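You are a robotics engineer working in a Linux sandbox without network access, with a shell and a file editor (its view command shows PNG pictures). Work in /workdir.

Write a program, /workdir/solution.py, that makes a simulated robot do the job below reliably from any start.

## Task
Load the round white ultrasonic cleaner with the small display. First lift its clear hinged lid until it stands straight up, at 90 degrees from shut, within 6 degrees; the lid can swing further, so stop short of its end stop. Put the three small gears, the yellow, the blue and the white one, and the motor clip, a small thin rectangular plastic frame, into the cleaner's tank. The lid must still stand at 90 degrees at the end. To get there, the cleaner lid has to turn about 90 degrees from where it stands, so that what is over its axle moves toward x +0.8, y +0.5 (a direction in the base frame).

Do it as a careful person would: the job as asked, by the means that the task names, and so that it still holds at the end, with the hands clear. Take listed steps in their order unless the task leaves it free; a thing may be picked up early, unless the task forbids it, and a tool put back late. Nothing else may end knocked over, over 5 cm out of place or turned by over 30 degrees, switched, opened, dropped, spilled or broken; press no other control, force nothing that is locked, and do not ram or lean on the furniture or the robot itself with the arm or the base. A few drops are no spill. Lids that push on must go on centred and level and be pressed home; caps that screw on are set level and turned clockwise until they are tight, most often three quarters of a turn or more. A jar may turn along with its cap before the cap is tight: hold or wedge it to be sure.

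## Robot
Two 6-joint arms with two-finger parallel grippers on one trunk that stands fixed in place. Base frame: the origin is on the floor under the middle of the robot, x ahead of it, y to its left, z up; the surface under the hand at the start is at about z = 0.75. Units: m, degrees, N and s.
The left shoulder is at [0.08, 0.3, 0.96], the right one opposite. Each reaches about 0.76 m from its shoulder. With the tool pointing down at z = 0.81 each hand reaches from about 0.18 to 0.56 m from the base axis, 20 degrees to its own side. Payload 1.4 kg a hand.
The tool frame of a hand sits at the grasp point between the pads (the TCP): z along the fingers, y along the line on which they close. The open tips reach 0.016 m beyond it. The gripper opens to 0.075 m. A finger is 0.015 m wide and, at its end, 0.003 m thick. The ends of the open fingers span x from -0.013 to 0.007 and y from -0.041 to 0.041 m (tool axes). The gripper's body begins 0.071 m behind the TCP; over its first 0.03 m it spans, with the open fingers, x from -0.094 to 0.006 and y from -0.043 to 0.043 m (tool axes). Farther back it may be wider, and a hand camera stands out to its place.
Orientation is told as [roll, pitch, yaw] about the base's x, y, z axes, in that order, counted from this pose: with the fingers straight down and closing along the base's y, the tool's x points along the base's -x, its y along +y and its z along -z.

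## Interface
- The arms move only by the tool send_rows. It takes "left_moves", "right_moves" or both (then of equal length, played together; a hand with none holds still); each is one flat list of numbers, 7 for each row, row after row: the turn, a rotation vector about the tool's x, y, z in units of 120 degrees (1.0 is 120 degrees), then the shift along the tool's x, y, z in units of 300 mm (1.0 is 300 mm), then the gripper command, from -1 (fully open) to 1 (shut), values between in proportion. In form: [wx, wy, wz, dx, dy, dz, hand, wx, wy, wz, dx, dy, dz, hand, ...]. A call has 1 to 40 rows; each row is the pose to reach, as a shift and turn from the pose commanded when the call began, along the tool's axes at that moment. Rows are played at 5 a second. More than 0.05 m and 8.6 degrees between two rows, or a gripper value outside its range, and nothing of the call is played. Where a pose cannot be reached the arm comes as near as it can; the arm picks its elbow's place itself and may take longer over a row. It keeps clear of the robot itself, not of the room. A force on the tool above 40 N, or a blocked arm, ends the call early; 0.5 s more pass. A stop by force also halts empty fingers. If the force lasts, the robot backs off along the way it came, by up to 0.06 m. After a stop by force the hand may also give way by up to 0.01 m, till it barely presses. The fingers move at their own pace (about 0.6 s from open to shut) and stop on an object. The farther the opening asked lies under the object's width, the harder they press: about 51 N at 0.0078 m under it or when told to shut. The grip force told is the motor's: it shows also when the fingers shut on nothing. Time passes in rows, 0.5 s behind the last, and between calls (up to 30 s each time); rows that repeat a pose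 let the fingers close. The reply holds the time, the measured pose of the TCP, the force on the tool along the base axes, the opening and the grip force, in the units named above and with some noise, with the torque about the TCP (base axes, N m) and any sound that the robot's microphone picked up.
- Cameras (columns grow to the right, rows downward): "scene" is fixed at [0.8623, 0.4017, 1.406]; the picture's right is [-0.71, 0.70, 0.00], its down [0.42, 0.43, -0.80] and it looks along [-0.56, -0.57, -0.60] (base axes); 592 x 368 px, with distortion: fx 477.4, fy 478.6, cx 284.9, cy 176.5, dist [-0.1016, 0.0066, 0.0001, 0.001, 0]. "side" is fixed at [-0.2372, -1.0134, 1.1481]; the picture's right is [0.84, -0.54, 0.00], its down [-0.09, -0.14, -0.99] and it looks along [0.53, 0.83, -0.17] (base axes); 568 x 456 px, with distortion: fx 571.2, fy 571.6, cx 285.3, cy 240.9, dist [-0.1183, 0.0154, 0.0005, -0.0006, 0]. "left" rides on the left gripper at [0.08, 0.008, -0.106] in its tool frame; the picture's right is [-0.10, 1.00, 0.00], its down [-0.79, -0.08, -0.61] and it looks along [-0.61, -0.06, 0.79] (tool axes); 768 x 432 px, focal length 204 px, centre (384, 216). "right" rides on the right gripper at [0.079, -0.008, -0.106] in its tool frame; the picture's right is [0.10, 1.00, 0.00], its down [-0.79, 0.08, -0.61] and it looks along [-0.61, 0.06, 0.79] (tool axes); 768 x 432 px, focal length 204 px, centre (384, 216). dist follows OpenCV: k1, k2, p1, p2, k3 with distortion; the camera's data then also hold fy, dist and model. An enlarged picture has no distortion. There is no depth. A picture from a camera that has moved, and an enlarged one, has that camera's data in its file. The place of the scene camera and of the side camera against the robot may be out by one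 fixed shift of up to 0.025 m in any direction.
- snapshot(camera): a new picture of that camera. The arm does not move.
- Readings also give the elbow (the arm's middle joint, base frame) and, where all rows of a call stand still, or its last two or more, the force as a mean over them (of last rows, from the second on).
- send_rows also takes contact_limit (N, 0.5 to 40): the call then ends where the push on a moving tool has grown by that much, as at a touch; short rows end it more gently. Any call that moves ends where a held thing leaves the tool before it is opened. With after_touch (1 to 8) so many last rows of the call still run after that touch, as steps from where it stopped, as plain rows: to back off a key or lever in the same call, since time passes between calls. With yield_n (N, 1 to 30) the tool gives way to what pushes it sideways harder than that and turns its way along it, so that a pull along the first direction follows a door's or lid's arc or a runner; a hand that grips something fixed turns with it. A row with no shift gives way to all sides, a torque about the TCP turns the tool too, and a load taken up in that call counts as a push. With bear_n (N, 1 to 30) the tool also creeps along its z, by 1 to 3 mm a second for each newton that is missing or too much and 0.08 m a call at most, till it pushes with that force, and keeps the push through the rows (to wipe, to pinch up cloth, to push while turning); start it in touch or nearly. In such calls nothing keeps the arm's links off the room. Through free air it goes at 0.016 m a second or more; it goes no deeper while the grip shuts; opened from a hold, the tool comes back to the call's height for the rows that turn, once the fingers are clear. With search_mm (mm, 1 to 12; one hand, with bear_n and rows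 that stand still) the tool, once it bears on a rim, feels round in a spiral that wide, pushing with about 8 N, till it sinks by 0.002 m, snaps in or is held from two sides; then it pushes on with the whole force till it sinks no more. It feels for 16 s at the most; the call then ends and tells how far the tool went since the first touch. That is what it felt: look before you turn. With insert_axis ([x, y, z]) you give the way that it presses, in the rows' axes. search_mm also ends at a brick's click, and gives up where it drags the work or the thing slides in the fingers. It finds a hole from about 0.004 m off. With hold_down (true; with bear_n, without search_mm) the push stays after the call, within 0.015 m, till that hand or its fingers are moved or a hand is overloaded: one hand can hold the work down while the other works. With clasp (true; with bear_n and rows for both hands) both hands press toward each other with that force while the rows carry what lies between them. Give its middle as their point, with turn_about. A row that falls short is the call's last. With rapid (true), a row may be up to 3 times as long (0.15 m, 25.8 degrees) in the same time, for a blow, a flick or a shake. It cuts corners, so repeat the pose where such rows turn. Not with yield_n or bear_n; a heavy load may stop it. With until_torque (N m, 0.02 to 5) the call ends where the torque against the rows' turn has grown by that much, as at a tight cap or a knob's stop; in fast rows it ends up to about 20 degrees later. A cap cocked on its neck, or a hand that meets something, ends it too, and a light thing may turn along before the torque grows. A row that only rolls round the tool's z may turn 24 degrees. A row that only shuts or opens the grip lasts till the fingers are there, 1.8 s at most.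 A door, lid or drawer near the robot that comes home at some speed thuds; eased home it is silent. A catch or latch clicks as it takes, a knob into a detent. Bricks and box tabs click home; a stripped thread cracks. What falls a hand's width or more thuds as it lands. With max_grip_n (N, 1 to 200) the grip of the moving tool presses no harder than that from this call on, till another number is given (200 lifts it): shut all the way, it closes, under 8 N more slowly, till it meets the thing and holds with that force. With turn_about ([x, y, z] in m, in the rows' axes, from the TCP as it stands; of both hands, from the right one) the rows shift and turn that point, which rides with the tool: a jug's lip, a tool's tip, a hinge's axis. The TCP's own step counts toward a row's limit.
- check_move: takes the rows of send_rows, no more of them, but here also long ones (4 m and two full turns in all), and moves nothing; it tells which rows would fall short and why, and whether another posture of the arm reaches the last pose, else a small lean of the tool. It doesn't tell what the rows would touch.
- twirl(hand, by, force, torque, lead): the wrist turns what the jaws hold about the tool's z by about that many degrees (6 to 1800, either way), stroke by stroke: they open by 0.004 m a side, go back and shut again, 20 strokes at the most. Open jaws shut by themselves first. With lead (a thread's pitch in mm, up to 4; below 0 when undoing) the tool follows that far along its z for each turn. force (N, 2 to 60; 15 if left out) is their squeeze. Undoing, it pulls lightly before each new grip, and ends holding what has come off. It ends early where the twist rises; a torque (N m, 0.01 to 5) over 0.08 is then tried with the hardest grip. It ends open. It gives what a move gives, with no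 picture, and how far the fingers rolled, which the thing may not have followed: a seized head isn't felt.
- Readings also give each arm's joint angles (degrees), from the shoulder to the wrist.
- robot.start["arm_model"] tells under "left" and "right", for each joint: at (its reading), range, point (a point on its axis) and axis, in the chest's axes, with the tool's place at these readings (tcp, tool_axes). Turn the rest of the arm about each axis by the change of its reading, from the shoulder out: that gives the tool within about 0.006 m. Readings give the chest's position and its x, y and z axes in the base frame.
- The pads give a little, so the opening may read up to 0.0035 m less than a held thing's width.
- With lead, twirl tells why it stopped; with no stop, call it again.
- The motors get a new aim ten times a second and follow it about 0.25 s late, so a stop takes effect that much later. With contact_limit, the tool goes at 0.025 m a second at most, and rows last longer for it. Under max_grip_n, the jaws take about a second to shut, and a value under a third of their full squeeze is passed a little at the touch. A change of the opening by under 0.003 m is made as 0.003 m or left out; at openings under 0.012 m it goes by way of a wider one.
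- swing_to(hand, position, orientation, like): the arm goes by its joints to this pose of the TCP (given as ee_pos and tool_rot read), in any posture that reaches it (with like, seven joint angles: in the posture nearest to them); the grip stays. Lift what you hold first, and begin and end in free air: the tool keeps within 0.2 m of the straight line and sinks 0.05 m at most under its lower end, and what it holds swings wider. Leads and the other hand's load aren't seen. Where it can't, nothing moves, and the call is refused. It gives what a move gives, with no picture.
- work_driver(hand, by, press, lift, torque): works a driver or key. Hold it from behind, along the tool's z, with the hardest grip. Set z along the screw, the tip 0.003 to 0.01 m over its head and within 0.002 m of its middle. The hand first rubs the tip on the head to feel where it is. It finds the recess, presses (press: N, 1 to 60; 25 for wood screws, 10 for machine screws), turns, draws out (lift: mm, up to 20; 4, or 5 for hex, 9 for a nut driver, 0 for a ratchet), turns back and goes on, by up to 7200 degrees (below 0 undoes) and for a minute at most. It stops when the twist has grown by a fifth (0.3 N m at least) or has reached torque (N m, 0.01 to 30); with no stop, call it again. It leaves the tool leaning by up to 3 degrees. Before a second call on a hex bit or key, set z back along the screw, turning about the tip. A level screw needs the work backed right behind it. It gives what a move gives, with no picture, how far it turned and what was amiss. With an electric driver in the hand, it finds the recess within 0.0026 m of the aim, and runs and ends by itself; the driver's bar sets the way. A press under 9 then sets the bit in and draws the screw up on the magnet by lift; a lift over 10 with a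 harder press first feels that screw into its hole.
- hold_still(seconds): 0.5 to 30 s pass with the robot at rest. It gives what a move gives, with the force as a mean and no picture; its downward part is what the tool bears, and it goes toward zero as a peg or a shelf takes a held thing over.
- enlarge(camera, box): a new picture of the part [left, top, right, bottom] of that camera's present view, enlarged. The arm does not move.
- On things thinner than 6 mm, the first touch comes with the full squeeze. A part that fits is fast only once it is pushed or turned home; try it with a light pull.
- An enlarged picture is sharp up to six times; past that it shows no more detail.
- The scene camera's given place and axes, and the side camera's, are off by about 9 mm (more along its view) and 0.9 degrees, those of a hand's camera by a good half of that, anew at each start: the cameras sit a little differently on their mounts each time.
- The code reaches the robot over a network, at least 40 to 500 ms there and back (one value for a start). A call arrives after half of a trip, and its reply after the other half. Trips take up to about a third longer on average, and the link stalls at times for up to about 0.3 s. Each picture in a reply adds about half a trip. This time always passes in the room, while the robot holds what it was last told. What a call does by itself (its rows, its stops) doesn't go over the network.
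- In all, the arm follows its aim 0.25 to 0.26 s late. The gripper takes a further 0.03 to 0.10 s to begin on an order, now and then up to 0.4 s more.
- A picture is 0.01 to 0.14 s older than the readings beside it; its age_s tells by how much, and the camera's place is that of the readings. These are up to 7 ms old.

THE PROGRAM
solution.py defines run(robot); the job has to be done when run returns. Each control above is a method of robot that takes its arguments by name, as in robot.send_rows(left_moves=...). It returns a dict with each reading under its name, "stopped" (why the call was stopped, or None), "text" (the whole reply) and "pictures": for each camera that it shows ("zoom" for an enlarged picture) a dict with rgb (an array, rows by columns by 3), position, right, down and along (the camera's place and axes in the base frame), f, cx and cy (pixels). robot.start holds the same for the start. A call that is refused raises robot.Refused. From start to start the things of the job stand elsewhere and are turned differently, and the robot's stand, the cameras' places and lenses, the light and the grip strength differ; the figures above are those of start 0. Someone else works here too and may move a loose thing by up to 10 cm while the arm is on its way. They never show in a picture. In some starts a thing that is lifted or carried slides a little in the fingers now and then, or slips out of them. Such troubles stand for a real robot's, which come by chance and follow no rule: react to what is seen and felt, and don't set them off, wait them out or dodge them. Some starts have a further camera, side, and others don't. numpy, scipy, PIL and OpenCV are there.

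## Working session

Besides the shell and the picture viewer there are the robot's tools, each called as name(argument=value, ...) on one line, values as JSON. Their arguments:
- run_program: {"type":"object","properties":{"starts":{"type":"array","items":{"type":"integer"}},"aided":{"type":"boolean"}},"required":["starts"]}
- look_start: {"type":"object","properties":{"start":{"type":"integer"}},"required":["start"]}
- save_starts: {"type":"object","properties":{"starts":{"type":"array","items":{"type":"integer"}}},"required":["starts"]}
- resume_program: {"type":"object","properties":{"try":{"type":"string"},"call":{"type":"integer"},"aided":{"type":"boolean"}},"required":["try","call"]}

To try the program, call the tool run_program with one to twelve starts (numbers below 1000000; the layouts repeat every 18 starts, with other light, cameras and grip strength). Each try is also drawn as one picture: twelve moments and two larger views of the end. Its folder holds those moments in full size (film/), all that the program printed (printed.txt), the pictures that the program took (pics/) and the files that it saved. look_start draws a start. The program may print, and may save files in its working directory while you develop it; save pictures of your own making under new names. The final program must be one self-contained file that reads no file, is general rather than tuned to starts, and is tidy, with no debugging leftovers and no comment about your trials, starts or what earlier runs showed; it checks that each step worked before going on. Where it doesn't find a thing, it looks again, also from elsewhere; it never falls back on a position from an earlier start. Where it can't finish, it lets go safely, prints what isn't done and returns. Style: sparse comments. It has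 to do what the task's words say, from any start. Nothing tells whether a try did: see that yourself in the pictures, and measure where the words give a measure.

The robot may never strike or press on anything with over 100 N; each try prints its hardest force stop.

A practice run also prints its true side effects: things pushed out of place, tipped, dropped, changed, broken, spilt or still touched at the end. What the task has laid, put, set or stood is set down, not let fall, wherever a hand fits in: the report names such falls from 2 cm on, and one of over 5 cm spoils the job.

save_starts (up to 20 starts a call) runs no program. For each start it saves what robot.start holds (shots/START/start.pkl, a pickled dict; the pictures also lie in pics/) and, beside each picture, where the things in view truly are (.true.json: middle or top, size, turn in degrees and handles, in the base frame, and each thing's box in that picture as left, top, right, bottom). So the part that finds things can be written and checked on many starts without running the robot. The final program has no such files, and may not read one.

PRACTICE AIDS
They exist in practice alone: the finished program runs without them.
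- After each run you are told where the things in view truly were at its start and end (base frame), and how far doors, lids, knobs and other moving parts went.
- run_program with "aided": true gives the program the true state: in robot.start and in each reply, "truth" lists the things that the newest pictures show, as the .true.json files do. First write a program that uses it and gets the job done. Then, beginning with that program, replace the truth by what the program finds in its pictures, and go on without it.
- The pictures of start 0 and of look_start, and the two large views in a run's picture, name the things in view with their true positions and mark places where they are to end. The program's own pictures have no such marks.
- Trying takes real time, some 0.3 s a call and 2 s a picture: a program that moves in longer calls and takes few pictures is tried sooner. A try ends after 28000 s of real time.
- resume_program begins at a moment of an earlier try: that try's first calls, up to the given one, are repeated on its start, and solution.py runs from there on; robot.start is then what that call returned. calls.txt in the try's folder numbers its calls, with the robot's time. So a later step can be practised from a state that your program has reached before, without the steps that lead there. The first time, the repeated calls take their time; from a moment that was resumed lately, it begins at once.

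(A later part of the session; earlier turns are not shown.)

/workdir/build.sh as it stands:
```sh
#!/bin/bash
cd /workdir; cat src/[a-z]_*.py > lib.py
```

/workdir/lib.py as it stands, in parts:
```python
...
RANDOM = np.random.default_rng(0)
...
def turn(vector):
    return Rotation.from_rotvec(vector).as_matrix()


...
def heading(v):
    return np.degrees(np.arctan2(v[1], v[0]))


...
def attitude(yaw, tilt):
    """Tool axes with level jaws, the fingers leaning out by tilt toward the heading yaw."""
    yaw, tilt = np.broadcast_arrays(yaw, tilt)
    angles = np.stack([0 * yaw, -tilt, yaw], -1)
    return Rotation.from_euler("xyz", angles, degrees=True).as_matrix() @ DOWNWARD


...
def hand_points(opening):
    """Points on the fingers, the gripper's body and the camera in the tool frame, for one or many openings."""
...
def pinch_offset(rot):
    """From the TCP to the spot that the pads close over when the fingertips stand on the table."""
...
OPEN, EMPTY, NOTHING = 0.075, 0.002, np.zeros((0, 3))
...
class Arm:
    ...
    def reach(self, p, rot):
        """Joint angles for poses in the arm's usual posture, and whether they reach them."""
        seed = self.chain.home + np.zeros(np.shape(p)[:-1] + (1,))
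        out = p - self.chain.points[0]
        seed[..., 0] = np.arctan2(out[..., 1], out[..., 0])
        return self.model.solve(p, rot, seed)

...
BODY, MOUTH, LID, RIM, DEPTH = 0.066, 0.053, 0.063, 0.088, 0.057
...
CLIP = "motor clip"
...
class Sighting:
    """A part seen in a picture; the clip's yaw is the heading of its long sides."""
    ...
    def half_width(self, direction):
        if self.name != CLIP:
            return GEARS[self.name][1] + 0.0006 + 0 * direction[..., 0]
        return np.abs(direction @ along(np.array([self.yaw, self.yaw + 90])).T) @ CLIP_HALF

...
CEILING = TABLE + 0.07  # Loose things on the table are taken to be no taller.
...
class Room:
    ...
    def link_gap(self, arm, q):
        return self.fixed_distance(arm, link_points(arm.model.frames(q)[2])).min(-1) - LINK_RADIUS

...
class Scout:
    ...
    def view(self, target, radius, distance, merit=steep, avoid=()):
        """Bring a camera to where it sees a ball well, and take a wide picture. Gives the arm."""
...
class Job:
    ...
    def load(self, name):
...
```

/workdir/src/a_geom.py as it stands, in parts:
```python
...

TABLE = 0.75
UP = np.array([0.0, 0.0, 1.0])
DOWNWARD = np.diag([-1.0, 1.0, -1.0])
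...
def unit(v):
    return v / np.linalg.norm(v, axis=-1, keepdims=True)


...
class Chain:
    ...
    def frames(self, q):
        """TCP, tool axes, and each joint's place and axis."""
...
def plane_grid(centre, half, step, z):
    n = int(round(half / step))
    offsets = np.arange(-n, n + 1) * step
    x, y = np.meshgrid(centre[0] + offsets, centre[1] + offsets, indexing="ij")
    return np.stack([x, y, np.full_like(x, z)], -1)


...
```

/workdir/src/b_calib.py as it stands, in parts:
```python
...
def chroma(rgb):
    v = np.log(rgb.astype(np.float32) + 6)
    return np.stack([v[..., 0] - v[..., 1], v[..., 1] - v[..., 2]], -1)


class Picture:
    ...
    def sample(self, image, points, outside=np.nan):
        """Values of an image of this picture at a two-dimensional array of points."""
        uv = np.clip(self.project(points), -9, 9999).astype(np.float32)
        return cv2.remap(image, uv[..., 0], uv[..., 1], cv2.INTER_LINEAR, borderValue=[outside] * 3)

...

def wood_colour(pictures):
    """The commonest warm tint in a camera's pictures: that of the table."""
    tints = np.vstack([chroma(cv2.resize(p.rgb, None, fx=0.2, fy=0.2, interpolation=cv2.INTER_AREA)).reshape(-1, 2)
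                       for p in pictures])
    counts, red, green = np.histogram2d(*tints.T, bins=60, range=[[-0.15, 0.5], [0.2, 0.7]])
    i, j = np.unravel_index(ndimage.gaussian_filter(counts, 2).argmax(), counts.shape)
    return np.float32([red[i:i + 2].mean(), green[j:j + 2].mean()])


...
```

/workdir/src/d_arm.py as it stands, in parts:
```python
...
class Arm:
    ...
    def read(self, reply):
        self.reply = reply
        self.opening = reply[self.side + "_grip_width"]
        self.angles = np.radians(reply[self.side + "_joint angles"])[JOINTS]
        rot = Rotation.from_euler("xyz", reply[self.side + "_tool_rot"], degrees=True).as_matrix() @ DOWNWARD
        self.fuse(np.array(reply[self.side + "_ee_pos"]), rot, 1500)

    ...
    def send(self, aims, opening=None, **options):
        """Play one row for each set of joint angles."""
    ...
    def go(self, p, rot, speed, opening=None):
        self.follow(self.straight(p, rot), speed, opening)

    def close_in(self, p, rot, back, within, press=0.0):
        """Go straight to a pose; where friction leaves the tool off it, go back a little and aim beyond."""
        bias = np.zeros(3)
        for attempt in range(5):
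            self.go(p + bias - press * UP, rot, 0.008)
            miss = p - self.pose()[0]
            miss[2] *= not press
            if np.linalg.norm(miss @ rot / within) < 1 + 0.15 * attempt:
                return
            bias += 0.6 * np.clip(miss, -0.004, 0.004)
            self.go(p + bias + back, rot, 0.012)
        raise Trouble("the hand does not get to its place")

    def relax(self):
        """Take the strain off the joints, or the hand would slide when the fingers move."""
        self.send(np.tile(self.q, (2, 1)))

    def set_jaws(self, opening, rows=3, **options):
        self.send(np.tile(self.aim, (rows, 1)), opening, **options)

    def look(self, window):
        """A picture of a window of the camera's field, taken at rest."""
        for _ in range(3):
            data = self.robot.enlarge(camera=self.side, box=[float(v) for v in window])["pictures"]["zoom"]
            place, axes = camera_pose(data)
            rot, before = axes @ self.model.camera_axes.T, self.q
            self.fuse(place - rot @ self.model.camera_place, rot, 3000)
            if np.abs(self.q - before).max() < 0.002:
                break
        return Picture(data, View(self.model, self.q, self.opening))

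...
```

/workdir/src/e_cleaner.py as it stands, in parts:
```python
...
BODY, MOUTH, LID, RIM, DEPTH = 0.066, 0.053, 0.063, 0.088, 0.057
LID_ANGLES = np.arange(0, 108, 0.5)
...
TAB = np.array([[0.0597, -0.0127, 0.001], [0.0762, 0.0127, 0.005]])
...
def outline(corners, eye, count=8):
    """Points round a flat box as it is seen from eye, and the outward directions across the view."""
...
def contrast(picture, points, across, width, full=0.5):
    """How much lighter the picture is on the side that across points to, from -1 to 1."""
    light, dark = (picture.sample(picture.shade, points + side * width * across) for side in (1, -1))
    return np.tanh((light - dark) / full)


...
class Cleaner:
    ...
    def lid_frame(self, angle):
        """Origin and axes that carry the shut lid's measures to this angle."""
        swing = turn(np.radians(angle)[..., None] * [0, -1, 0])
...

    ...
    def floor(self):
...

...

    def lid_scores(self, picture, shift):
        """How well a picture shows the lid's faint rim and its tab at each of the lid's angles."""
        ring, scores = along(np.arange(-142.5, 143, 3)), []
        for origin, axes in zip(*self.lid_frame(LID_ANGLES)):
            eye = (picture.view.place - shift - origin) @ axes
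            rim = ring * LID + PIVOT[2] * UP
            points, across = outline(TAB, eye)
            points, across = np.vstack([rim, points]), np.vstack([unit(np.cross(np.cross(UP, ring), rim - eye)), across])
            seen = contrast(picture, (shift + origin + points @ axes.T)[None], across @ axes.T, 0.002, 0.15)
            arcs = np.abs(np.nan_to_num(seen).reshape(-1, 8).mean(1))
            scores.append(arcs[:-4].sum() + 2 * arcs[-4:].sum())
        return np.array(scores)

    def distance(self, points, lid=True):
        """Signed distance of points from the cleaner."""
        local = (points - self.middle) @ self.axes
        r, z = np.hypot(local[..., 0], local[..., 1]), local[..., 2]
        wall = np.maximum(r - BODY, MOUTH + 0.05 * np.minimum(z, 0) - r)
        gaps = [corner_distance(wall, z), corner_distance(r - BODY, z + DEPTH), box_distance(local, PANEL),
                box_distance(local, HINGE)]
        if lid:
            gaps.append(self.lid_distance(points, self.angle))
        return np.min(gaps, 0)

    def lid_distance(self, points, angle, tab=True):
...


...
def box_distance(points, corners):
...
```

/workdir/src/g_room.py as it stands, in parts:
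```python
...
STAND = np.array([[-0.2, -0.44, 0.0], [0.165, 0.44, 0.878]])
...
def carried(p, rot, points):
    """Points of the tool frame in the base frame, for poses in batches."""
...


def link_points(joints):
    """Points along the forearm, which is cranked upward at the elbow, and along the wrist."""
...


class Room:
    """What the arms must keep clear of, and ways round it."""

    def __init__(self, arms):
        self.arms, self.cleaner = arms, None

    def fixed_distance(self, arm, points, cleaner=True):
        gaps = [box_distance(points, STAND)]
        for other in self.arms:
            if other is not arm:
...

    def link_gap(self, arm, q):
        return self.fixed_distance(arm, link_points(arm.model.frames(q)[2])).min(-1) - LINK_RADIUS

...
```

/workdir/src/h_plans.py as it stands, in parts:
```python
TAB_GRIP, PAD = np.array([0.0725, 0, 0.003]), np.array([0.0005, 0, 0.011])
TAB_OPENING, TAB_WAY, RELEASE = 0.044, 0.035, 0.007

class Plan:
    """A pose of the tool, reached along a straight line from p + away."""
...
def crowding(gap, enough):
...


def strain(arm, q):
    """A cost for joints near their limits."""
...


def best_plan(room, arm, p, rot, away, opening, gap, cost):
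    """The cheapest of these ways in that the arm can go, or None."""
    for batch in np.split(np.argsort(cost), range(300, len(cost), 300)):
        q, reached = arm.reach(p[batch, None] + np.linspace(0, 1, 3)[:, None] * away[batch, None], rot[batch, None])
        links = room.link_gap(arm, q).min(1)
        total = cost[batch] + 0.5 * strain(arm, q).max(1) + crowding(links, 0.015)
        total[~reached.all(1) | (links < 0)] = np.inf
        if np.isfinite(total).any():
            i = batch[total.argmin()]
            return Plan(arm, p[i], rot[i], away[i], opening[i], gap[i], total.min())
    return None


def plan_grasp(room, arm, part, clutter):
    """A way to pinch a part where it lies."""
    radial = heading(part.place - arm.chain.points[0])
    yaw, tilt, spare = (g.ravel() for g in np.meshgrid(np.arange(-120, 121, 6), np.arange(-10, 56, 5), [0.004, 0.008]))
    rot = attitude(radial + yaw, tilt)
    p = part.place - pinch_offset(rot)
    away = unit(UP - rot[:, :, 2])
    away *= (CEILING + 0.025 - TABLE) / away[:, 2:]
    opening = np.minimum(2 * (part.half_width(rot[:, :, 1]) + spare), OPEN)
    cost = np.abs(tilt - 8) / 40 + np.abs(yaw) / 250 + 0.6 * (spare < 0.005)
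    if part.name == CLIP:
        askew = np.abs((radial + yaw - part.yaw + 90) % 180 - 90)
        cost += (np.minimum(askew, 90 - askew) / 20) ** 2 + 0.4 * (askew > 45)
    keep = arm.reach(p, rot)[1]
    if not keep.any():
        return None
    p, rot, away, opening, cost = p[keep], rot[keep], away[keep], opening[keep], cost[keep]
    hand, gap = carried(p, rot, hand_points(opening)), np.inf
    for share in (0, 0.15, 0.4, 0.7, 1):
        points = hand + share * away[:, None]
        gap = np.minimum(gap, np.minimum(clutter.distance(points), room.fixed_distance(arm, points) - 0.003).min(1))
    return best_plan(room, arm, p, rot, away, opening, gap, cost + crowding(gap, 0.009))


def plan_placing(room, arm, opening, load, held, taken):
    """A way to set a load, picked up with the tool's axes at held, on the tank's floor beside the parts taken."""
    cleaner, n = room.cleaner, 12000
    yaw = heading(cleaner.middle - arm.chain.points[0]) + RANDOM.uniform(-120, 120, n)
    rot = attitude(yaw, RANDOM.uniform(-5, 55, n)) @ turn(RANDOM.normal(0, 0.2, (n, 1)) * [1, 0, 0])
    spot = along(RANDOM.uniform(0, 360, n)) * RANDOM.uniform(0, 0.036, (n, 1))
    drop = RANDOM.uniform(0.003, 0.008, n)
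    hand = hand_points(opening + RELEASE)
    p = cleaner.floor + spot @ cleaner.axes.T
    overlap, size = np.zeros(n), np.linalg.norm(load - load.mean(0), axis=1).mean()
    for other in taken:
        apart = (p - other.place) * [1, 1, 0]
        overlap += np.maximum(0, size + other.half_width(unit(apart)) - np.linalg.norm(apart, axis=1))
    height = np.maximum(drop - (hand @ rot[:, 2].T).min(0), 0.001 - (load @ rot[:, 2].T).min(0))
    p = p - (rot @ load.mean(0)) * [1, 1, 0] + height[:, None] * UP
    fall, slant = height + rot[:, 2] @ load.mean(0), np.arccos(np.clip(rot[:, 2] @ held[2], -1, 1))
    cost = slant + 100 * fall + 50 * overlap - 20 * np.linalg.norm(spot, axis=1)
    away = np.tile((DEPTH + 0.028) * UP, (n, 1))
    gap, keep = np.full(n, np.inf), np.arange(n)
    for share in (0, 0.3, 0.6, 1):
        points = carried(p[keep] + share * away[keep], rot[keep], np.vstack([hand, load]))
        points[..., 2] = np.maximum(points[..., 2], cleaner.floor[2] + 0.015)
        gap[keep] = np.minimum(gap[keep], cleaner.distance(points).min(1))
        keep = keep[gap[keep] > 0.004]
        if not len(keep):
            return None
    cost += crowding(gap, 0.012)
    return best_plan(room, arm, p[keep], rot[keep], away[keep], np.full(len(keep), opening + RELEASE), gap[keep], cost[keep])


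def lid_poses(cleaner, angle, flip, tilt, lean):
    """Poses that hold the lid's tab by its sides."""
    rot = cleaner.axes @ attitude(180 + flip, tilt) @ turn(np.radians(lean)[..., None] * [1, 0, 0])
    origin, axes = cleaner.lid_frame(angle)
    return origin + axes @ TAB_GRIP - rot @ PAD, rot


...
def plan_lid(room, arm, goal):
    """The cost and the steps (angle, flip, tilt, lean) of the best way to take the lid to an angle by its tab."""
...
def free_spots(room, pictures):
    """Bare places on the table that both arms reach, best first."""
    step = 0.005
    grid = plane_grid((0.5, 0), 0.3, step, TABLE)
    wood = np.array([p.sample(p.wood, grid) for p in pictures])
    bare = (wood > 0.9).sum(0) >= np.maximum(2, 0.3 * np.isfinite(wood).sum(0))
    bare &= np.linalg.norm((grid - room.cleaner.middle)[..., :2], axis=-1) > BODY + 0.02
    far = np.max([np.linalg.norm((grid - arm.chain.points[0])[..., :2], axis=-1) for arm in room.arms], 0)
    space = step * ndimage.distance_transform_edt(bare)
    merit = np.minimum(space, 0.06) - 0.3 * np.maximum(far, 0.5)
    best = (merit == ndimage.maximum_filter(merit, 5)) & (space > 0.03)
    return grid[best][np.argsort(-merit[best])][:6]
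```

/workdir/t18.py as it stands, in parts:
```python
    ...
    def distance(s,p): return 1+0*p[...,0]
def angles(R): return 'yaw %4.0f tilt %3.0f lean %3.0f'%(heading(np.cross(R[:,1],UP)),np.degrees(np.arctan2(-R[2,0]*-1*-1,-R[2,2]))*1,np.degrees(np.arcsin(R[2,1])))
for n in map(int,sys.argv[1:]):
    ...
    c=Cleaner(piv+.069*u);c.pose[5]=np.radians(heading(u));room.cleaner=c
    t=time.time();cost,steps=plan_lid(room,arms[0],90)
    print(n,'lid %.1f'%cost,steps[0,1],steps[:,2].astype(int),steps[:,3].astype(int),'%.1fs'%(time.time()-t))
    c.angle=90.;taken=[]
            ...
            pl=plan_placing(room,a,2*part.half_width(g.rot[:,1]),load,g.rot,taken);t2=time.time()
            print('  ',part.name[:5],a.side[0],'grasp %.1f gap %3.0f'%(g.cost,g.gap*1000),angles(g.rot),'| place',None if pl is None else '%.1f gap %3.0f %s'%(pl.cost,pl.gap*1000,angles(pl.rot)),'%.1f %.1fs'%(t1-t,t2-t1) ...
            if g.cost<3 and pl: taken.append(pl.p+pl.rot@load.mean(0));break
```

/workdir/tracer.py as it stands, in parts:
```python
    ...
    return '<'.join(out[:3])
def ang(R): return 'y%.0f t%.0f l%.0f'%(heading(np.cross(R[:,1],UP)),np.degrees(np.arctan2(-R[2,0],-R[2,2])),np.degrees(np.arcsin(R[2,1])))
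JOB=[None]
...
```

View /workdir/v/a.png

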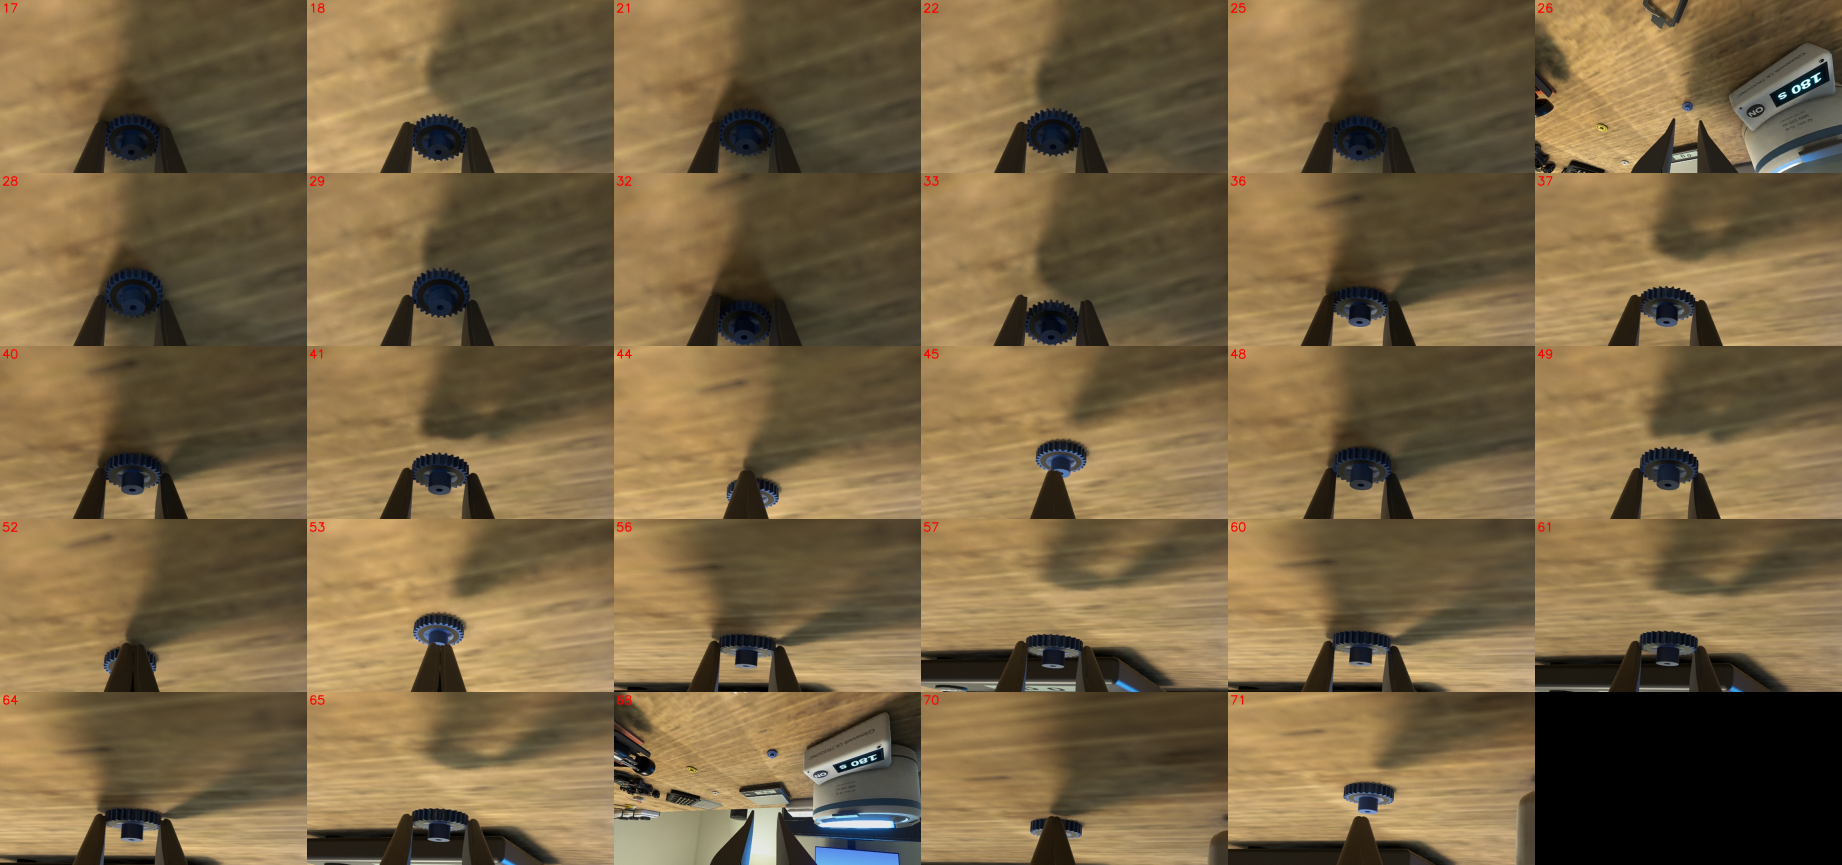

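```bash
cd /workdir && python3 - <<'E'
def sub(path, old, new):
    s=open(path).read(); assert s.count(old)==1,(path,old[:50],s.count(old)); open(path,'w').write(s.replace(old,new))
def between(path,a,b,new):
    s=open(path).read(); i=s.index(a); j=s.index(b,i) if b else len(s); open(path,'w').write(s[:i]+new+s[j:])
# arm
between('src/d_arm.py','    def relax(self):','    def look(self, window)','''    def set_jaws(self, opening, rows=3, **options):
        """The joints are eased first: under strain the hand would slide as the fingers move."""
        self.send(np.tile(self.q, (2, 1)))
        self.send(np.tile(self.aim, (rows, 1)), opening, **options)

''')
sub('src/d_arm.py','self.go(p + bias - press * UP, rot, 0.008)','self.go(p + bias - press * unit(back), rot, 0.008)')
# wood colour
between('src/b_calib.py','def wood_colour','    counts, red, green','''def bare_table(pictures):
    """A grid on the table's plane, and where the pictures show wood; with no pictures, everywhere."""
    grid = plane_grid((0.5, 0), 0.4, TABLE_STEP, TABLE)
    wood = np.array([p.sample(p.wood, grid) for p in pictures]).reshape(-1, *grid.shape[:2])
    return grid, (wood > 0.9).sum(0) >= np.maximum(min(2, len(wood)), 0.3 * np.isfinite(wood).sum(0))


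def wood_colour(pictures, earlier):
    """The commonest warm tint in a camera's pictures, where the other camera's earlier ones show the table."""
    grid, bare = bare_table(earlier)
    tints = np.vstack([p.sample(chroma(cv2.blur(p.rgb, (5, 5))), grid)[bare] for p in pictures])
''')
sub('src/a_geom.py','TABLE = 0.75\n','TABLE, TABLE_STEP = 0.75, 0.005\n')
# lid
between('src/e_cleaner.py','    def lid_scores','    def distance(self, points, lid','''    def lid_scores(self, picture, shift):
        """How well a picture shows the lid's dark tab at each of the lid's angles."""
        aside, scores = shift + np.linspace(-0.005, 0.005, 11)[:, None, None] * self.axes[:, 1], []
        for origin, axes in zip(*self.lid_frame(LID_ANGLES)):
            points, across = outline(TAB, (picture.view.place - shift - origin) @ axes)
            seen = contrast(picture, aside + origin + points @ axes.T, across @ axes.T, 0.0012, 0.4)
            sides = np.nan_to_num(seen).reshape(len(aside), 4, -1).mean(2)
            scores.append((sides.mean(1) + sides.min(1)).max())
        return np.array(scores)

''')
# room
between('src/g_room.py','    """What the arms must keep clear of','    def link_gap','''    """What an arm must keep clear of while the other is parked, and ways round it."""

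    def __init__(self, arms):
        self.arms, self.cleaner, self.parked = arms, None, {}
        for arm, other in zip(arms, arms[::-1]):
            p, rot, joints, _ = other.model.frames(other.chain.home)
            hand = carried(p, rot, np.array([[-0.03, 0, -0.04], [0.06, 0, -0.11]]))
            self.parked[arm] = cKDTree(np.vstack([link_points(joints), hand]))

    def fixed_distance(self, arm, points, cleaner=True):
        gaps = [box_distance(points, STAND), self.parked[arm].query(points)[0] - 0.075]
        if cleaner and self.cleaner:
            gaps.append(self.cleaner.distance(points))
        return np.min(gaps, 0)

''')
# plans
sub('src/h_plans.py','def plan_grasp(room, arm, part, clutter):','def plan_grasp(room, arm, part, clutter, tilts=range(-10, 56, 5)):')
sub('src/h_plans.py','np.arange(-120, 121, 6), np.arange(-10, 56, 5), [0.004, 0.008]','np.arange(-120, 121, 6), tilts, [0.004, 0.008]')
between('src/h_plans.py','    gap, keep = np.full(n, np.inf), np.arange(n)','    return best_plan(room, arm, p[keep]','''    gap, lid_gap, keep = np.full(n, np.inf), np.full(n, np.inf), np.arange(n)
    for share in (0, 0.3, 0.6, 1):
        points = carried(p[keep] + share * away[keep], rot[keep], np.vstack([hand, load]))
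        points[..., 2] = np.maximum(points[..., 2], cleaner.floor[2] + 0.015)
        gap[keep] = np.minimum(gap[keep], cleaner.distance(points, lid=False).min(1))
        lid_gap[keep] = np.minimum(lid_gap[keep], cleaner.lid_distance(points, cleaner.angle).min(1))
        keep = keep[np.minimum(gap, lid_gap)[keep] > 0.004]
        if not len(keep):
            return None
    cost += crowding(gap, 0.012) + crowding(lid_gap, 0.025)
    gap = np.minimum(gap, lid_gap)
''')
between('src/h_plans.py','    step = 0.005\n','    far = np.max','''    grid, bare = bare_table(pictures)
    bare &= np.linalg.norm((grid - room.cleaner.middle)[..., :2], axis=-1) > BODY + 0.02
''')
sub('src/h_plans.py','space = step * ndimage','space = TABLE_STEP * ndimage')
E
python3 - <<'E'
s=open('/workdir/t18.py').read()
s=s.replace("""    t=time.time();cost,steps=plan_lid(room,arms[0],90)
""","""    t=time.time();cost,steps=plan_lid(room,arms[0],90);print('left lid %.1f'%plan_lid(room,arms[1],90)[0],end=' ')
""")
s=s.replace("'%.1f gap %3.0f %s'%(pl.cost,pl.gap*1000,angles(pl.rot)),'%.1f %.1fs'%(t1-t,t2-t1))","'%.1f gap %3.0f lid %3.0f %s'%(pl.cost,pl.gap*1000,1e3*min(c.lid_distance(carried(pl.p+k*pl.away,pl.rot,hand_points(pl.opening)),90.).min() for k in (0,.3,.6,1)),angles(pl.rot)))")
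s=s.replace("taken.append(pl.p+pl.rot@load.mean(0))","taken.append(Sighting(part.name,pl.p+pl.rot@load.mean(0),0))")
s=s.replace("'yaw %4.0f tilt %3.0f lean %3.0f'","'y%.0f t%.0f l%.0f'")
open('/workdir/t18.py','w').write(s)
E
./build.sh; (python3 t18.py 0 1 2 3 4 5 6 7 8 > /tmp/a.txt & python3 t18.py 9 10 11 12 13 14 15 16 17 >/tmp/b.txt; wait); cat /tmp/a.txt /tmp/b.txt | grep -E "left lid|motor|None| l grasp" | cut -c1-130
```

```text
left lid 0.8 0 lid 0.3 0.0 [40 40 40 40 40 40 40 40 40 45] [0 0 0 0 0 0 0 0 0 0] 2.6s
   motor r grasp 0.4 gap  32 y-47 t10 l-0 | place 2.5 gap   7 lid  17 y135 t18 l-15
left lid 5.1 1 lid 0.3 0.0 [40 40 40 40 40 40 40 40 40 45] [0 0 0 0 0 0 0 0 0 0] 3.7s
   motor r grasp 0.1 gap 154 y27 t10 l0 | place 2.3 gap   5 lid  25 y-35 t13 l12
left lid 0.1 2 lid 0.7 0.0 [45 45 45 45 45 45 45 45 50 55] [0 0 0 0 0 0 0 0 0 0] 3.1s
   motor r grasp 0.4 gap  51 y107 t10 l0 | place 2.4 gap   7 lid  20 y87 t23 l-6
left lid 0.3 3 lid 0.1 0.0 [40 40 40 40 40 40 40 40 40 40] [0 0 0 0 0 0 0 0 0 0] 2.6s
   motor r grasp 0.4 gap   8 y64 t-0 l0 | place 2.9 gap   5 lid  21 y115 t19 l-11
left lid 8.1 4 lid 0.5 0.0 [40 40 40 40 40 40 40 40 45 50] [0 0 0 0 0 0 0 0 0 0] 3.5s
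   motor r grasp 0.3 gap   9 y19 t15 l0 | place 3.6 gap   4 lid  19 y132 t26 l-25
left lid 0.7 5 lid 14.9 0.0 [50 60 65 70 70 70 70 70 70 70] [8 8 8 8 8 8 8 8 8 8] 3.4s
   motor r grasp 0.3 gap 102 y88 t10 l0 | place 2.5 gap   5 lid  20 y21 t33 l0
left lid 0.1 6 lid 0.5 0.0 [40 40 40 40 40 40 40 40 45 50] [0 0 0 0 0 0 0 0 0 0] 3.7s
   motor r grasp 0.3 gap  43 y100 t10 l0 | place 2.0 gap   7 lid  17 y74 t18 l-12
left lid 0.5 7 lid 0.5 0.0 [40 40 40 40 40 40 40 40 45 50] [0 0 0 0 0 0 0 0 0 0] 3.7s
   motor r grasp 0.1 gap  23 y41 t10 l0 | place None
   motor l grasp 1.2 gap  17 y-58 t35 l-0 | place 4.1 gap   4 lid   9 y-60 t19 l9
left lid 13.4 8 lid 0.1 0.0 [40 40 40 40 40 40 40 40 40 40] [0 0 0 0 0 0 0 0 0 0] 3.6s
   motor r grasp 0.1 gap  94 y-0 t10 l0 | place 2.3 gap   8 lid  19 y-30 t23 l10
left lid 18.7 9 lid 0.1 0.0 [40 40 40 40 40 40 40 40 40 40] [0 0 0 0 0 0 0 0 0 0] 4.0s
   motor r grasp 0.3 gap  17 y72 t10 l0 | place 2.7 gap   6 lid  18 y-50 t19 l11
left lid 0.1 10 lid 0.1 0.0 [40 40 40 40 40 40 40 40 40 40] [0 0 0 0 0 0 0 0 0 0] 2.1s
   motor r grasp 0.3 gap  55 y107 t10 l0 | place 2.3 gap   6 lid  23 y98 t12 l-6
left lid 3.5 11 lid 0.7 0.0 [45 45 45 45 45 45 45 45 50 55] [0 0 0 0 0 0 0 0 0 0] 3.0s
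   motor r grasp 0.2 gap  81 y63 t10 l-0 | place 3.4 gap   4 lid  19 y-43 t22 l25
left lid 11.0 12 lid 0.3 0.0 [40 40 40 40 40 40 40 40 40 45] [0 0 0 0 0 0 0 0 0 0] 2.9s
   motor r grasp 0.2 gap  58 y-9 t10 l0 | place 2.0 gap   8 lid  21 y-17 t19 l12
left lid 5.9 13 lid 0.3 0.0 [40 40 40 40 40 40 40 40 40 45] [0 0 0 0 0 0 0 0 0 0] 3.6s
   motor r grasp 0.2 gap  68 y63 t10 l0 | place 2.0 gap   8 lid  20 y-32 t15 l11
left lid 15.0 14 lid 0.7 180.0 [20 25 30 30 30 30 30 30 30 30] [0 0 0 0 0 0 0 0 0 0] 2.7s
   motor r grasp 29.1 gap -16 y66 t55 l0 | place 4.2 gap   5 lid  15 y87 t15 l-3
   motor l grasp 2.2 gap  10 y-5 t55 l0 | place None
left lid 4.7 15 lid 0.1 0.0 [40 40 40 40 40 40 40 40 40 40] [0 0 0 0 0 0 0 0 0 0] 3.6s
   motor r grasp 0.7 gap   8 y-5 t-10 l0 | place 3.0 gap   5 lid  19 y129 t12 l-12
left lid 14.8 16 lid 0.3 0.0 [40 40 40 40 40 40 40 40 40 45] [0 0 0 0 0 0 0 0 0 0] 3.7s
   motor r grasp 0.4 gap 103 y-78 t10 l0 | place 2.3 gap   6 lid  19 y-47 t12 l10
left lid 19.9 17 lid 0.1 0.0 [40 40 40 40 40 40 40 40 40 40] [0 0 0 0 0 0 0 0 0 0] 3.6s
   motor r grasp 0.3 gap  40 y-44 t10 l0 | place 2.5 gap   5 lid  20 y131 t22 l-11
```

```bash
cd /workdir && cat > ed.py <<'E'
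def sub(path, old, new):
    path='/workdir/src/'+path;s=open(path).read(); assert s.count(old)==1,(path,old[:50],s.count(old)); open(path,'w').write(s.replace(old,new))
def between(path,a,b,new):
    path='/workdir/src/'+path;s=open(path).read(); assert s.count(a)==1,(a,s.count(a)); i=s.index(a); j=s.index(b,i) if b else len(s); open(path,'w').write(s[:i]+new+s[j:])
E
python3 - <<'E'
from ed import *
between('h_plans.py','def best_plan(','def lid_poses','''def effort(room, arm, p, rot, away):
    """A cost for the arm's posture along these ways in, infinite where it cannot go."""
    q, reached = arm.reach(p[:, None] + np.linspace(0, 1, 3)[:, None] * away[:, None], rot[:, None])
    links = room.link_gap(arm, q).min(1)
    return np.where(reached.all(1) & (links > 0), 0.5 * strain(arm, q).max(1) + crowding(links, 0.015), np.inf)


def cheapest(arm, p, rot, away, opening, gap, cost):
    i = cost.argmin()
    return Plan(arm, p[i], rot[i], away[i], opening[i], gap[i], cost[i]) if np.isfinite(cost[i]) else None


def plan_grasp(room, arm, part, clutter, tilts=range(-10, 56, 5)):
    """A way to pinch a part where it lies, or None."""
    radial = heading(part.place - arm.chain.points[0])
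    yaw, tilt, spare = (g.ravel() for g in np.meshgrid(np.arange(-120, 121, 6), tilts, [0.004, 0.008]))
    rot = attitude(radial + yaw, tilt)
    p = part.place - pinch_offset(rot)
    away = unit(UP - rot[:, :, 2])
    away *= (CEILING + 0.025 - TABLE) / away[:, 2:]
    opening = np.minimum(2 * (part.half_width(rot[:, :, 1]) + spare), OPEN)
    cost = np.abs(tilt - 8) / 40 + np.abs(yaw) / 250 + 0.6 * (spare < 0.005) + effort(room, arm, p, rot, away)
    if part.name == CLIP:
        askew = np.abs((radial + yaw - part.yaw + 90) % 180 - 90)
        cost += (np.minimum(askew, 90 - askew) / 20) ** 2 + 1.2 * (askew > 45)
    hand, gap = carried(p, rot, hand_points(opening)), np.inf
    for share in (0, 0.15, 0.4, 0.7, 1):
        points = hand + share * away[:, None]
        gap = np.minimum(gap, np.minimum(clutter.distance(points), room.fixed_distance(arm, points) - 0.003).min(1))
    return cheapest(arm, p, rot, away, opening, gap, cost + crowding(gap, 0.009))


def plan_placing(room, arm, opening, load, held, taken):
    """A way to set a load, picked up with the tool's axes at held, on the tank's floor beside the parts taken."""
    cleaner, hand, centre = room.cleaner, hand_points(opening + RELEASE), load.mean(0)
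    radial, size = heading(cleaner.middle - arm.chain.points[0]), np.linalg.norm(load - centre, axis=1).mean()
    low, high = np.array([[radial - 120, -5, -0.4, -0.036, -0.036, 0.003], [radial + 120, 55, 0.4, 0.036, 0.036, 0.011]])
    tried = RANDOM.uniform(low, high, (3000, 6))
    for spread in (0.07, 0.035, 0.02, 0):
        yaw, tilt, lean, x, y, drop = tried.T
        rot = attitude(yaw, tilt) @ turn(lean[:, None] * [1, 0, 0])
        spot = cleaner.floor + np.c_[x, y, 0 * x] @ cleaner.axes.T
        height = np.maximum(drop - (hand @ rot[:, 2].T).min(0), 0.001 - (load @ rot[:, 2].T).min(0))
        p = spot - (rot @ centre) * [1, 1, 0] + height[:, None] * UP
        away = np.tile((DEPTH + 0.028) * UP, (len(p), 1))
        gap = lid_gap = np.inf
        for share in (0, 0.3, 0.6, 1):
            points = carried(p + share * away, rot, np.vstack([hand, load]))
            points[..., 2] = np.maximum(points[..., 2], cleaner.floor[2] + 0.015)
            gap = np.minimum(gap, cleaner.distance(points, lid=False).min(1))
            lid_gap = np.minimum(lid_gap, cleaner.lid_distance(points, cleaner.angle).min(1))
        fall, slant = height + rot[:, 2] @ centre, np.arccos(np.clip(rot[:, 2] @ held[2], -1, 1))
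        cost = slant + 100 * fall - 20 * np.hypot(x, y) + crowding(gap, 0.014) + crowding(lid_gap, 0.025)
        for other in taken:
            apart = (spot - other.place) * [1, 1, 0]
            cost += 40 * np.maximum(0, size + other.half_width(unit(apart)) - np.linalg.norm(apart, axis=1))
        best, rest = np.split(np.argsort(cost), [400])
        cost[best] += effort(room, arm, p[best], rot[best], away[best])
        cost[rest] = np.inf
        tried = np.repeat(tried[np.argsort(cost)[:40]], 20, 0)
        tried = np.clip(tried + spread * (high - low) * RANDOM.normal(size=tried.shape), low, high)
    gap = np.minimum(gap, lid_gap)
    return cheapest(arm, p, rot, away, opening + RELEASE + 0 * gap, gap, np.where(gap > 0.003, cost, np.inf))


''')
sub('h_plans.py','0.044, 0.035, 0.007','0.044, 0.035, 0.006')
E
sed -i "s/'%.1f gap %3.0f lid %3.0f %s'%(pl.cost,/'%.1fs fall %.0f %.1f gap %3.0f lid %3.0f %s'%(t2-t1,1e3*((pl.p+pl.rot@load.mean(0))[2]-.0035-c.floor[2]),pl.cost,/; s/;print('left lid.*//; s/t=time.time();cost,steps=plan_lid(room,arms\[0\],90)/cost,steps=0,np.zeros((1,4))/" t18.py
./build.sh; (python3 t18.py 0 1 2 3 4 5 6 7 8 > /tmp/a.txt & python3 t18.py 9 10 11 12 13 14 15 16 17 >/tmp/b.txt; wait); cat /tmp/a.txt /tmp/b.txt | grep -E "motor|None| l grasp" | cut -c1-130; head -5 /tmp/a.txt
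```

```text
Traceback (most recent call last):
  File "/workdir/t18.py", line 15, in <module>
    print(n,'lid %.1f'%cost,steps[0,1],steps[:,2].astype(int),steps[:,3].astype(int),'%.1fs'%(time.time()-t))
                                                                                                          ^
NameError: name 't' is not defined. Did you mean: 'T'?
Traceback (most recent call last):
  File "/workdir/t18.py", line 15, in <module>
    print(n,'lid %.1f'%cost,steps[0,1],steps[:,2].astype(int),steps[:,3].astype(int),'%.1fs'%(time.time()-t))
                                                                                                          ^
NameError: name 't' is not defined. Did you mean: 'T'?
```

```bash
cd /workdir && sed -i "s/^    print(n,'lid.*/    print(n,end=' ')/" t18.py; export OMP_NUM_THREADS=1; (python3 t18.py 0 1 2 3 4 5 6 7 8 > /tmp/a.txt & python3 t18.py 9 10 11 12 13 14 15 16 17 >/tmp/b.txt; wait); cat /tmp/a.txt /tmp/b.txt | grep -E "motor|None| l grasp" | cut -c1-130; head -5 /tmp/a.txt
```

```text
0    motor r grasp 0.4 gap  32 y-47 t10 l-0 | place 2.6s fall 11 2.0 gap   8 lid  23 y118 t18 l-14
1    motor r grasp 0.1 gap 154 y27 t10 l0 | place 2.5s fall 11 2.2 gap   7 lid  20 y-27 t27 l11
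2    motor r grasp 0.4 gap  51 y107 t10 l0 | place 2.7s fall 11 2.0 gap   8 lid  21 y84 t17 l-13
3    motor r grasp 0.4 gap   8 y64 t-0 l0 | place 2.7s fall 14 2.3 gap   9 lid  20 y116 t14 l-12
4    motor r grasp 0.3 gap   9 y19 t15 l0 | place 1.8s fall 7 1.9 gap   4 lid  29 y13 t25 l4
5    motor r grasp 0.3 gap 102 y88 t10 l0 | place 2.0s fall 10 2.2 gap   8 lid  19 y23 t32 l-0
6    motor r grasp 0.3 gap  43 y100 t10 l0 | place 2.7s fall 9 1.9 gap   8 lid  21 y82 t18 l-7
7    motor r grasp 0.1 gap  23 y41 t10 l0 | place 2.8s fall 11 2.3 gap   4 lid  24 y-2 t22 l1
8    motor r grasp 0.1 gap  94 y-0 t10 l0 | place 2.0s fall 10 2.0 gap   7 lid  21 y-24 t20 l15
9    motor r grasp 0.3 gap  17 y72 t10 l0 | place 2.5s fall 10 2.1 gap   7 lid  21 y-36 t15 l11
10    motor r grasp 0.3 gap  55 y107 t10 l0 | place 1.8s fall 11 2.0 gap   9 lid  21 y92 t13 l-9
11    motor r grasp 0.2 gap  81 y63 t10 l-0 | place 2.0s fall 13 3.7 gap   4 lid  17 y57 t45 l-4
12    motor r grasp 0.2 gap  58 y-9 t10 l0 | place 2.0s fall 11 1.8 gap   9 lid  21 y-19 t15 l9
13    motor r grasp 0.2 gap  68 y63 t10 l0 | place 2.6s fall 11 2.1 gap   7 lid  22 y136 t21 l-16
14    motor r grasp 29.1 gap -16 y66 t55 l0 | place 2.4s fall 17 3.9 gap   7 lid  14 y85 t14 l-0
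   motor l grasp 2.4 gap  43 y-59 t55 l0 | place 2.2s fall 10 5.1 gap   4 lid  12 y-26 t43 l3
15    motor r grasp 0.7 gap   8 y-5 t-10 l0 | place 2.4s fall 14 2.4 gap   9 lid  21 y141 t15 l-12
16    motor r grasp 0.4 gap 103 y-78 t10 l0 | place 3.0s fall 8 1.9 gap   7 lid  21 y-23 t18 l11
17    motor r grasp 0.3 gap  40 y-44 t10 l0 | place 2.6s fall 13 2.1 gap   9 lid  21 y-50 t13 l11
0    motor r grasp 0.4 gap  32 y-47 t10 l-0 | place 2.6s fall 11 2.0 gap   8 lid  23 y118 t18 l-14
   blue  r grasp 0.1 gap 120 y11 t10 l0 | place 2.6s fall 7 1.8 gap  10 lid  25 y119 t10 l-16
   white r grasp 0.3 gap 150 y8 t20 l0 | place 2.6s fall 7 1.9 gap  10 lid  24 y-58 t11 l17
   yello r grasp 0.1 gap  95 y14 t10 l0 | place 2.6s fall 7 2.3 gap   6 lid  21 y-41 t36 l6
1    motor r grasp 0.1 gap 154 y27 t10 l0 | place 2.5s fall 11 2.2 gap   7 lid  20 y-27 t27 l11
```

```bash
cd /workdir && python3 - <<'E'
from ed import *
sub('h_plans.py','cost = slant + 100 * fall - 20 * np.hypot(x, y) + crowding(gap, 0.014) + crowding(lid_gap, 0.025)','cost = slant + (fall / 0.014) ** 2 - 10 * np.hypot(x, y) + crowding(gap, 0.016) + crowding(lid_gap, 0.025)')
sub('h_plans.py','cost += 40 * np.maximum','cost += 30 * np.maximum')
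E
./build.sh; export OMP_NUM_THREADS=1; (python3 t18.py 0 4 5 7  > /tmp/a.txt & python3 t18.py 11 12 14 16 >/tmp/b.txt; wait); cat /tmp/a.txt /tmp/b.txt | cut -c1-130
```

```text
0    motor r grasp 0.4 gap  32 y-47 t10 l-0 | place 2.6s fall 9 2.0 gap   7 lid  22 y117 t17 l-13
   blue  r grasp 0.1 gap 120 y11 t10 l0 | place 2.1s fall 8 1.7 gap   9 lid  23 y117 t8 l-15
   white r grasp 0.3 gap 150 y8 t20 l0 | place 2.4s fall 7 1.6 gap   9 lid  25 y-54 t12 l16
   yello r grasp 0.1 gap  95 y14 t10 l0 | place 2.7s fall 9 2.2 gap  12 lid  21 y-49 t21 l14
4    motor r grasp 0.3 gap   9 y19 t15 l0 | place 2.5s fall 11 2.4 gap   6 lid  21 y-27 t27 l17
   blue  r grasp 0.1 gap 130 y12 t10 l0 | place 2.0s fall 8 2.1 gap   8 lid  22 y-24 t13 l18
   white r grasp 0.5 gap 156 y11 t25 l0 | place 2.7s fall 10 2.0 gap   9 lid  21 y-19 t34 l9
   yello r grasp 0.1 gap  55 y22 t10 l0 | place 3.0s fall 11 2.4 gap  11 lid  21 y-25 t23 l16
5    motor r grasp 0.3 gap 102 y88 t10 l0 | place 2.7s fall 12 2.2 gap   8 lid  20 y25 t32 l-0
   blue  r grasp 0.1 gap 178 y6 t10 l0 | place 2.6s fall 7 1.8 gap  10 lid  20 y26 t34 l3
   white r grasp 0.1 gap 130 y12 t10 l0 | place 2.5s fall 9 1.9 gap   9 lid  25 y30 t26 l13
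   yello r grasp 0.1 gap  69 y19 t10 l0 | place 2.3s fall 9 2.3 gap  10 lid  23 y29 t27 l12
7    motor r grasp 0.1 gap  23 y41 t10 l0 | place 2.2s fall 7 2.1 gap   4 lid  23 y-1 t21 l2
   blue  r grasp 0.3 gap  87 y21 t20 l-0 | place 2.5s fall 10 1.7 gap   9 lid  23 y120 t12 l-20
   white r grasp 0.7 gap 191 y10 t35 l0 | place 2.1s fall 10 2.0 gap   8 lid  22 y-35 t15 l21
   yello r grasp 0.1 gap 119 y16 t10 l-0 | place 2.1s fall 9 2.2 gap   7 lid  23 y121 t10 l-21
11    motor r grasp 0.2 gap  81 y63 t10 l-0 | place 3.2s fall 15 3.6 gap   4 lid  27 y-29 t31 l19
   blue  r grasp 0.1 gap 119 y19 t10 l0 | place 3.2s fall 10 2.5 gap   7 lid  23 y-17 t32 l19
   white r grasp 0.1 gap 180 y11 t10 l-0 | place 3.3s fall 10 2.8 gap   5 lid  21 y116 t46 l-16
   yello r grasp 0.3 gap  87 y24 t20 l0 | place 3.3s fall 9 2.7 gap   6 lid  25 y-17 t21 l18
12    motor r grasp 0.2 gap  58 y-9 t10 l0 | place 3.2s fall 5 1.9 gap   4 lid  20 y110 t16 l-4
   blue  r grasp 0.1 gap  18 y18 t10 l-0 | place 3.0s fall 6 0.9 gap  10 lid  23 y-26 t9 l11
   white r grasp 1.1 gap 126 y7 t50 l0 | place 1.8s fall 8 1.3 gap  11 lid  20 y-15 t32 l6
   yello r grasp 0.3 gap 144 y4 t20 l0 | place 1.8s fall 8 1.2 gap  12 lid  24 y-19 t18 l10
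14    motor r grasp 29.1 gap -16 y66 t55 l0 | place 1.9s fall 14 3.9 gap   5 lid  14 y90 t24 l3
   motor l grasp 2.4 gap  43 y-59 t55 l0 | place None
   blue  r grasp 0.9 gap  24 y37 t45 l0 | place 2.7s fall 5 1.0 gap  12 lid  22 y85 t23 l-2
   white r grasp 0.3 gap  10 y27 t20 l0 | place 2.6s fall 6 0.9 gap  12 lid  23 y88 t15 l1
   yello r grasp 0.5 gap  10 y111 t-0 l0 | place 3.1s fall 7 1.3 gap   8 lid  22 y88 t8 l-9
16    motor r grasp 0.4 gap 103 y-78 t10 l0 | place 2.8s fall 12 2.1 gap   8 lid  24 y-24 t15 l9
   blue  r grasp 0.1 gap  27 y23 t10 l0 | place 2.0s fall 7 1.5 gap  10 lid  23 y-27 t9 l14
   white r grasp 0.9 gap 132 y9 t45 l-0 | place 1.9s fall 7 1.7 gap  10 lid  23 y-27 t27 l11
   yello r grasp 0.1 gap 107 y10 t10 l-0 | place 2.0s fall 8 2.0 gap  10 lid  24 y-24 t8 l12
```

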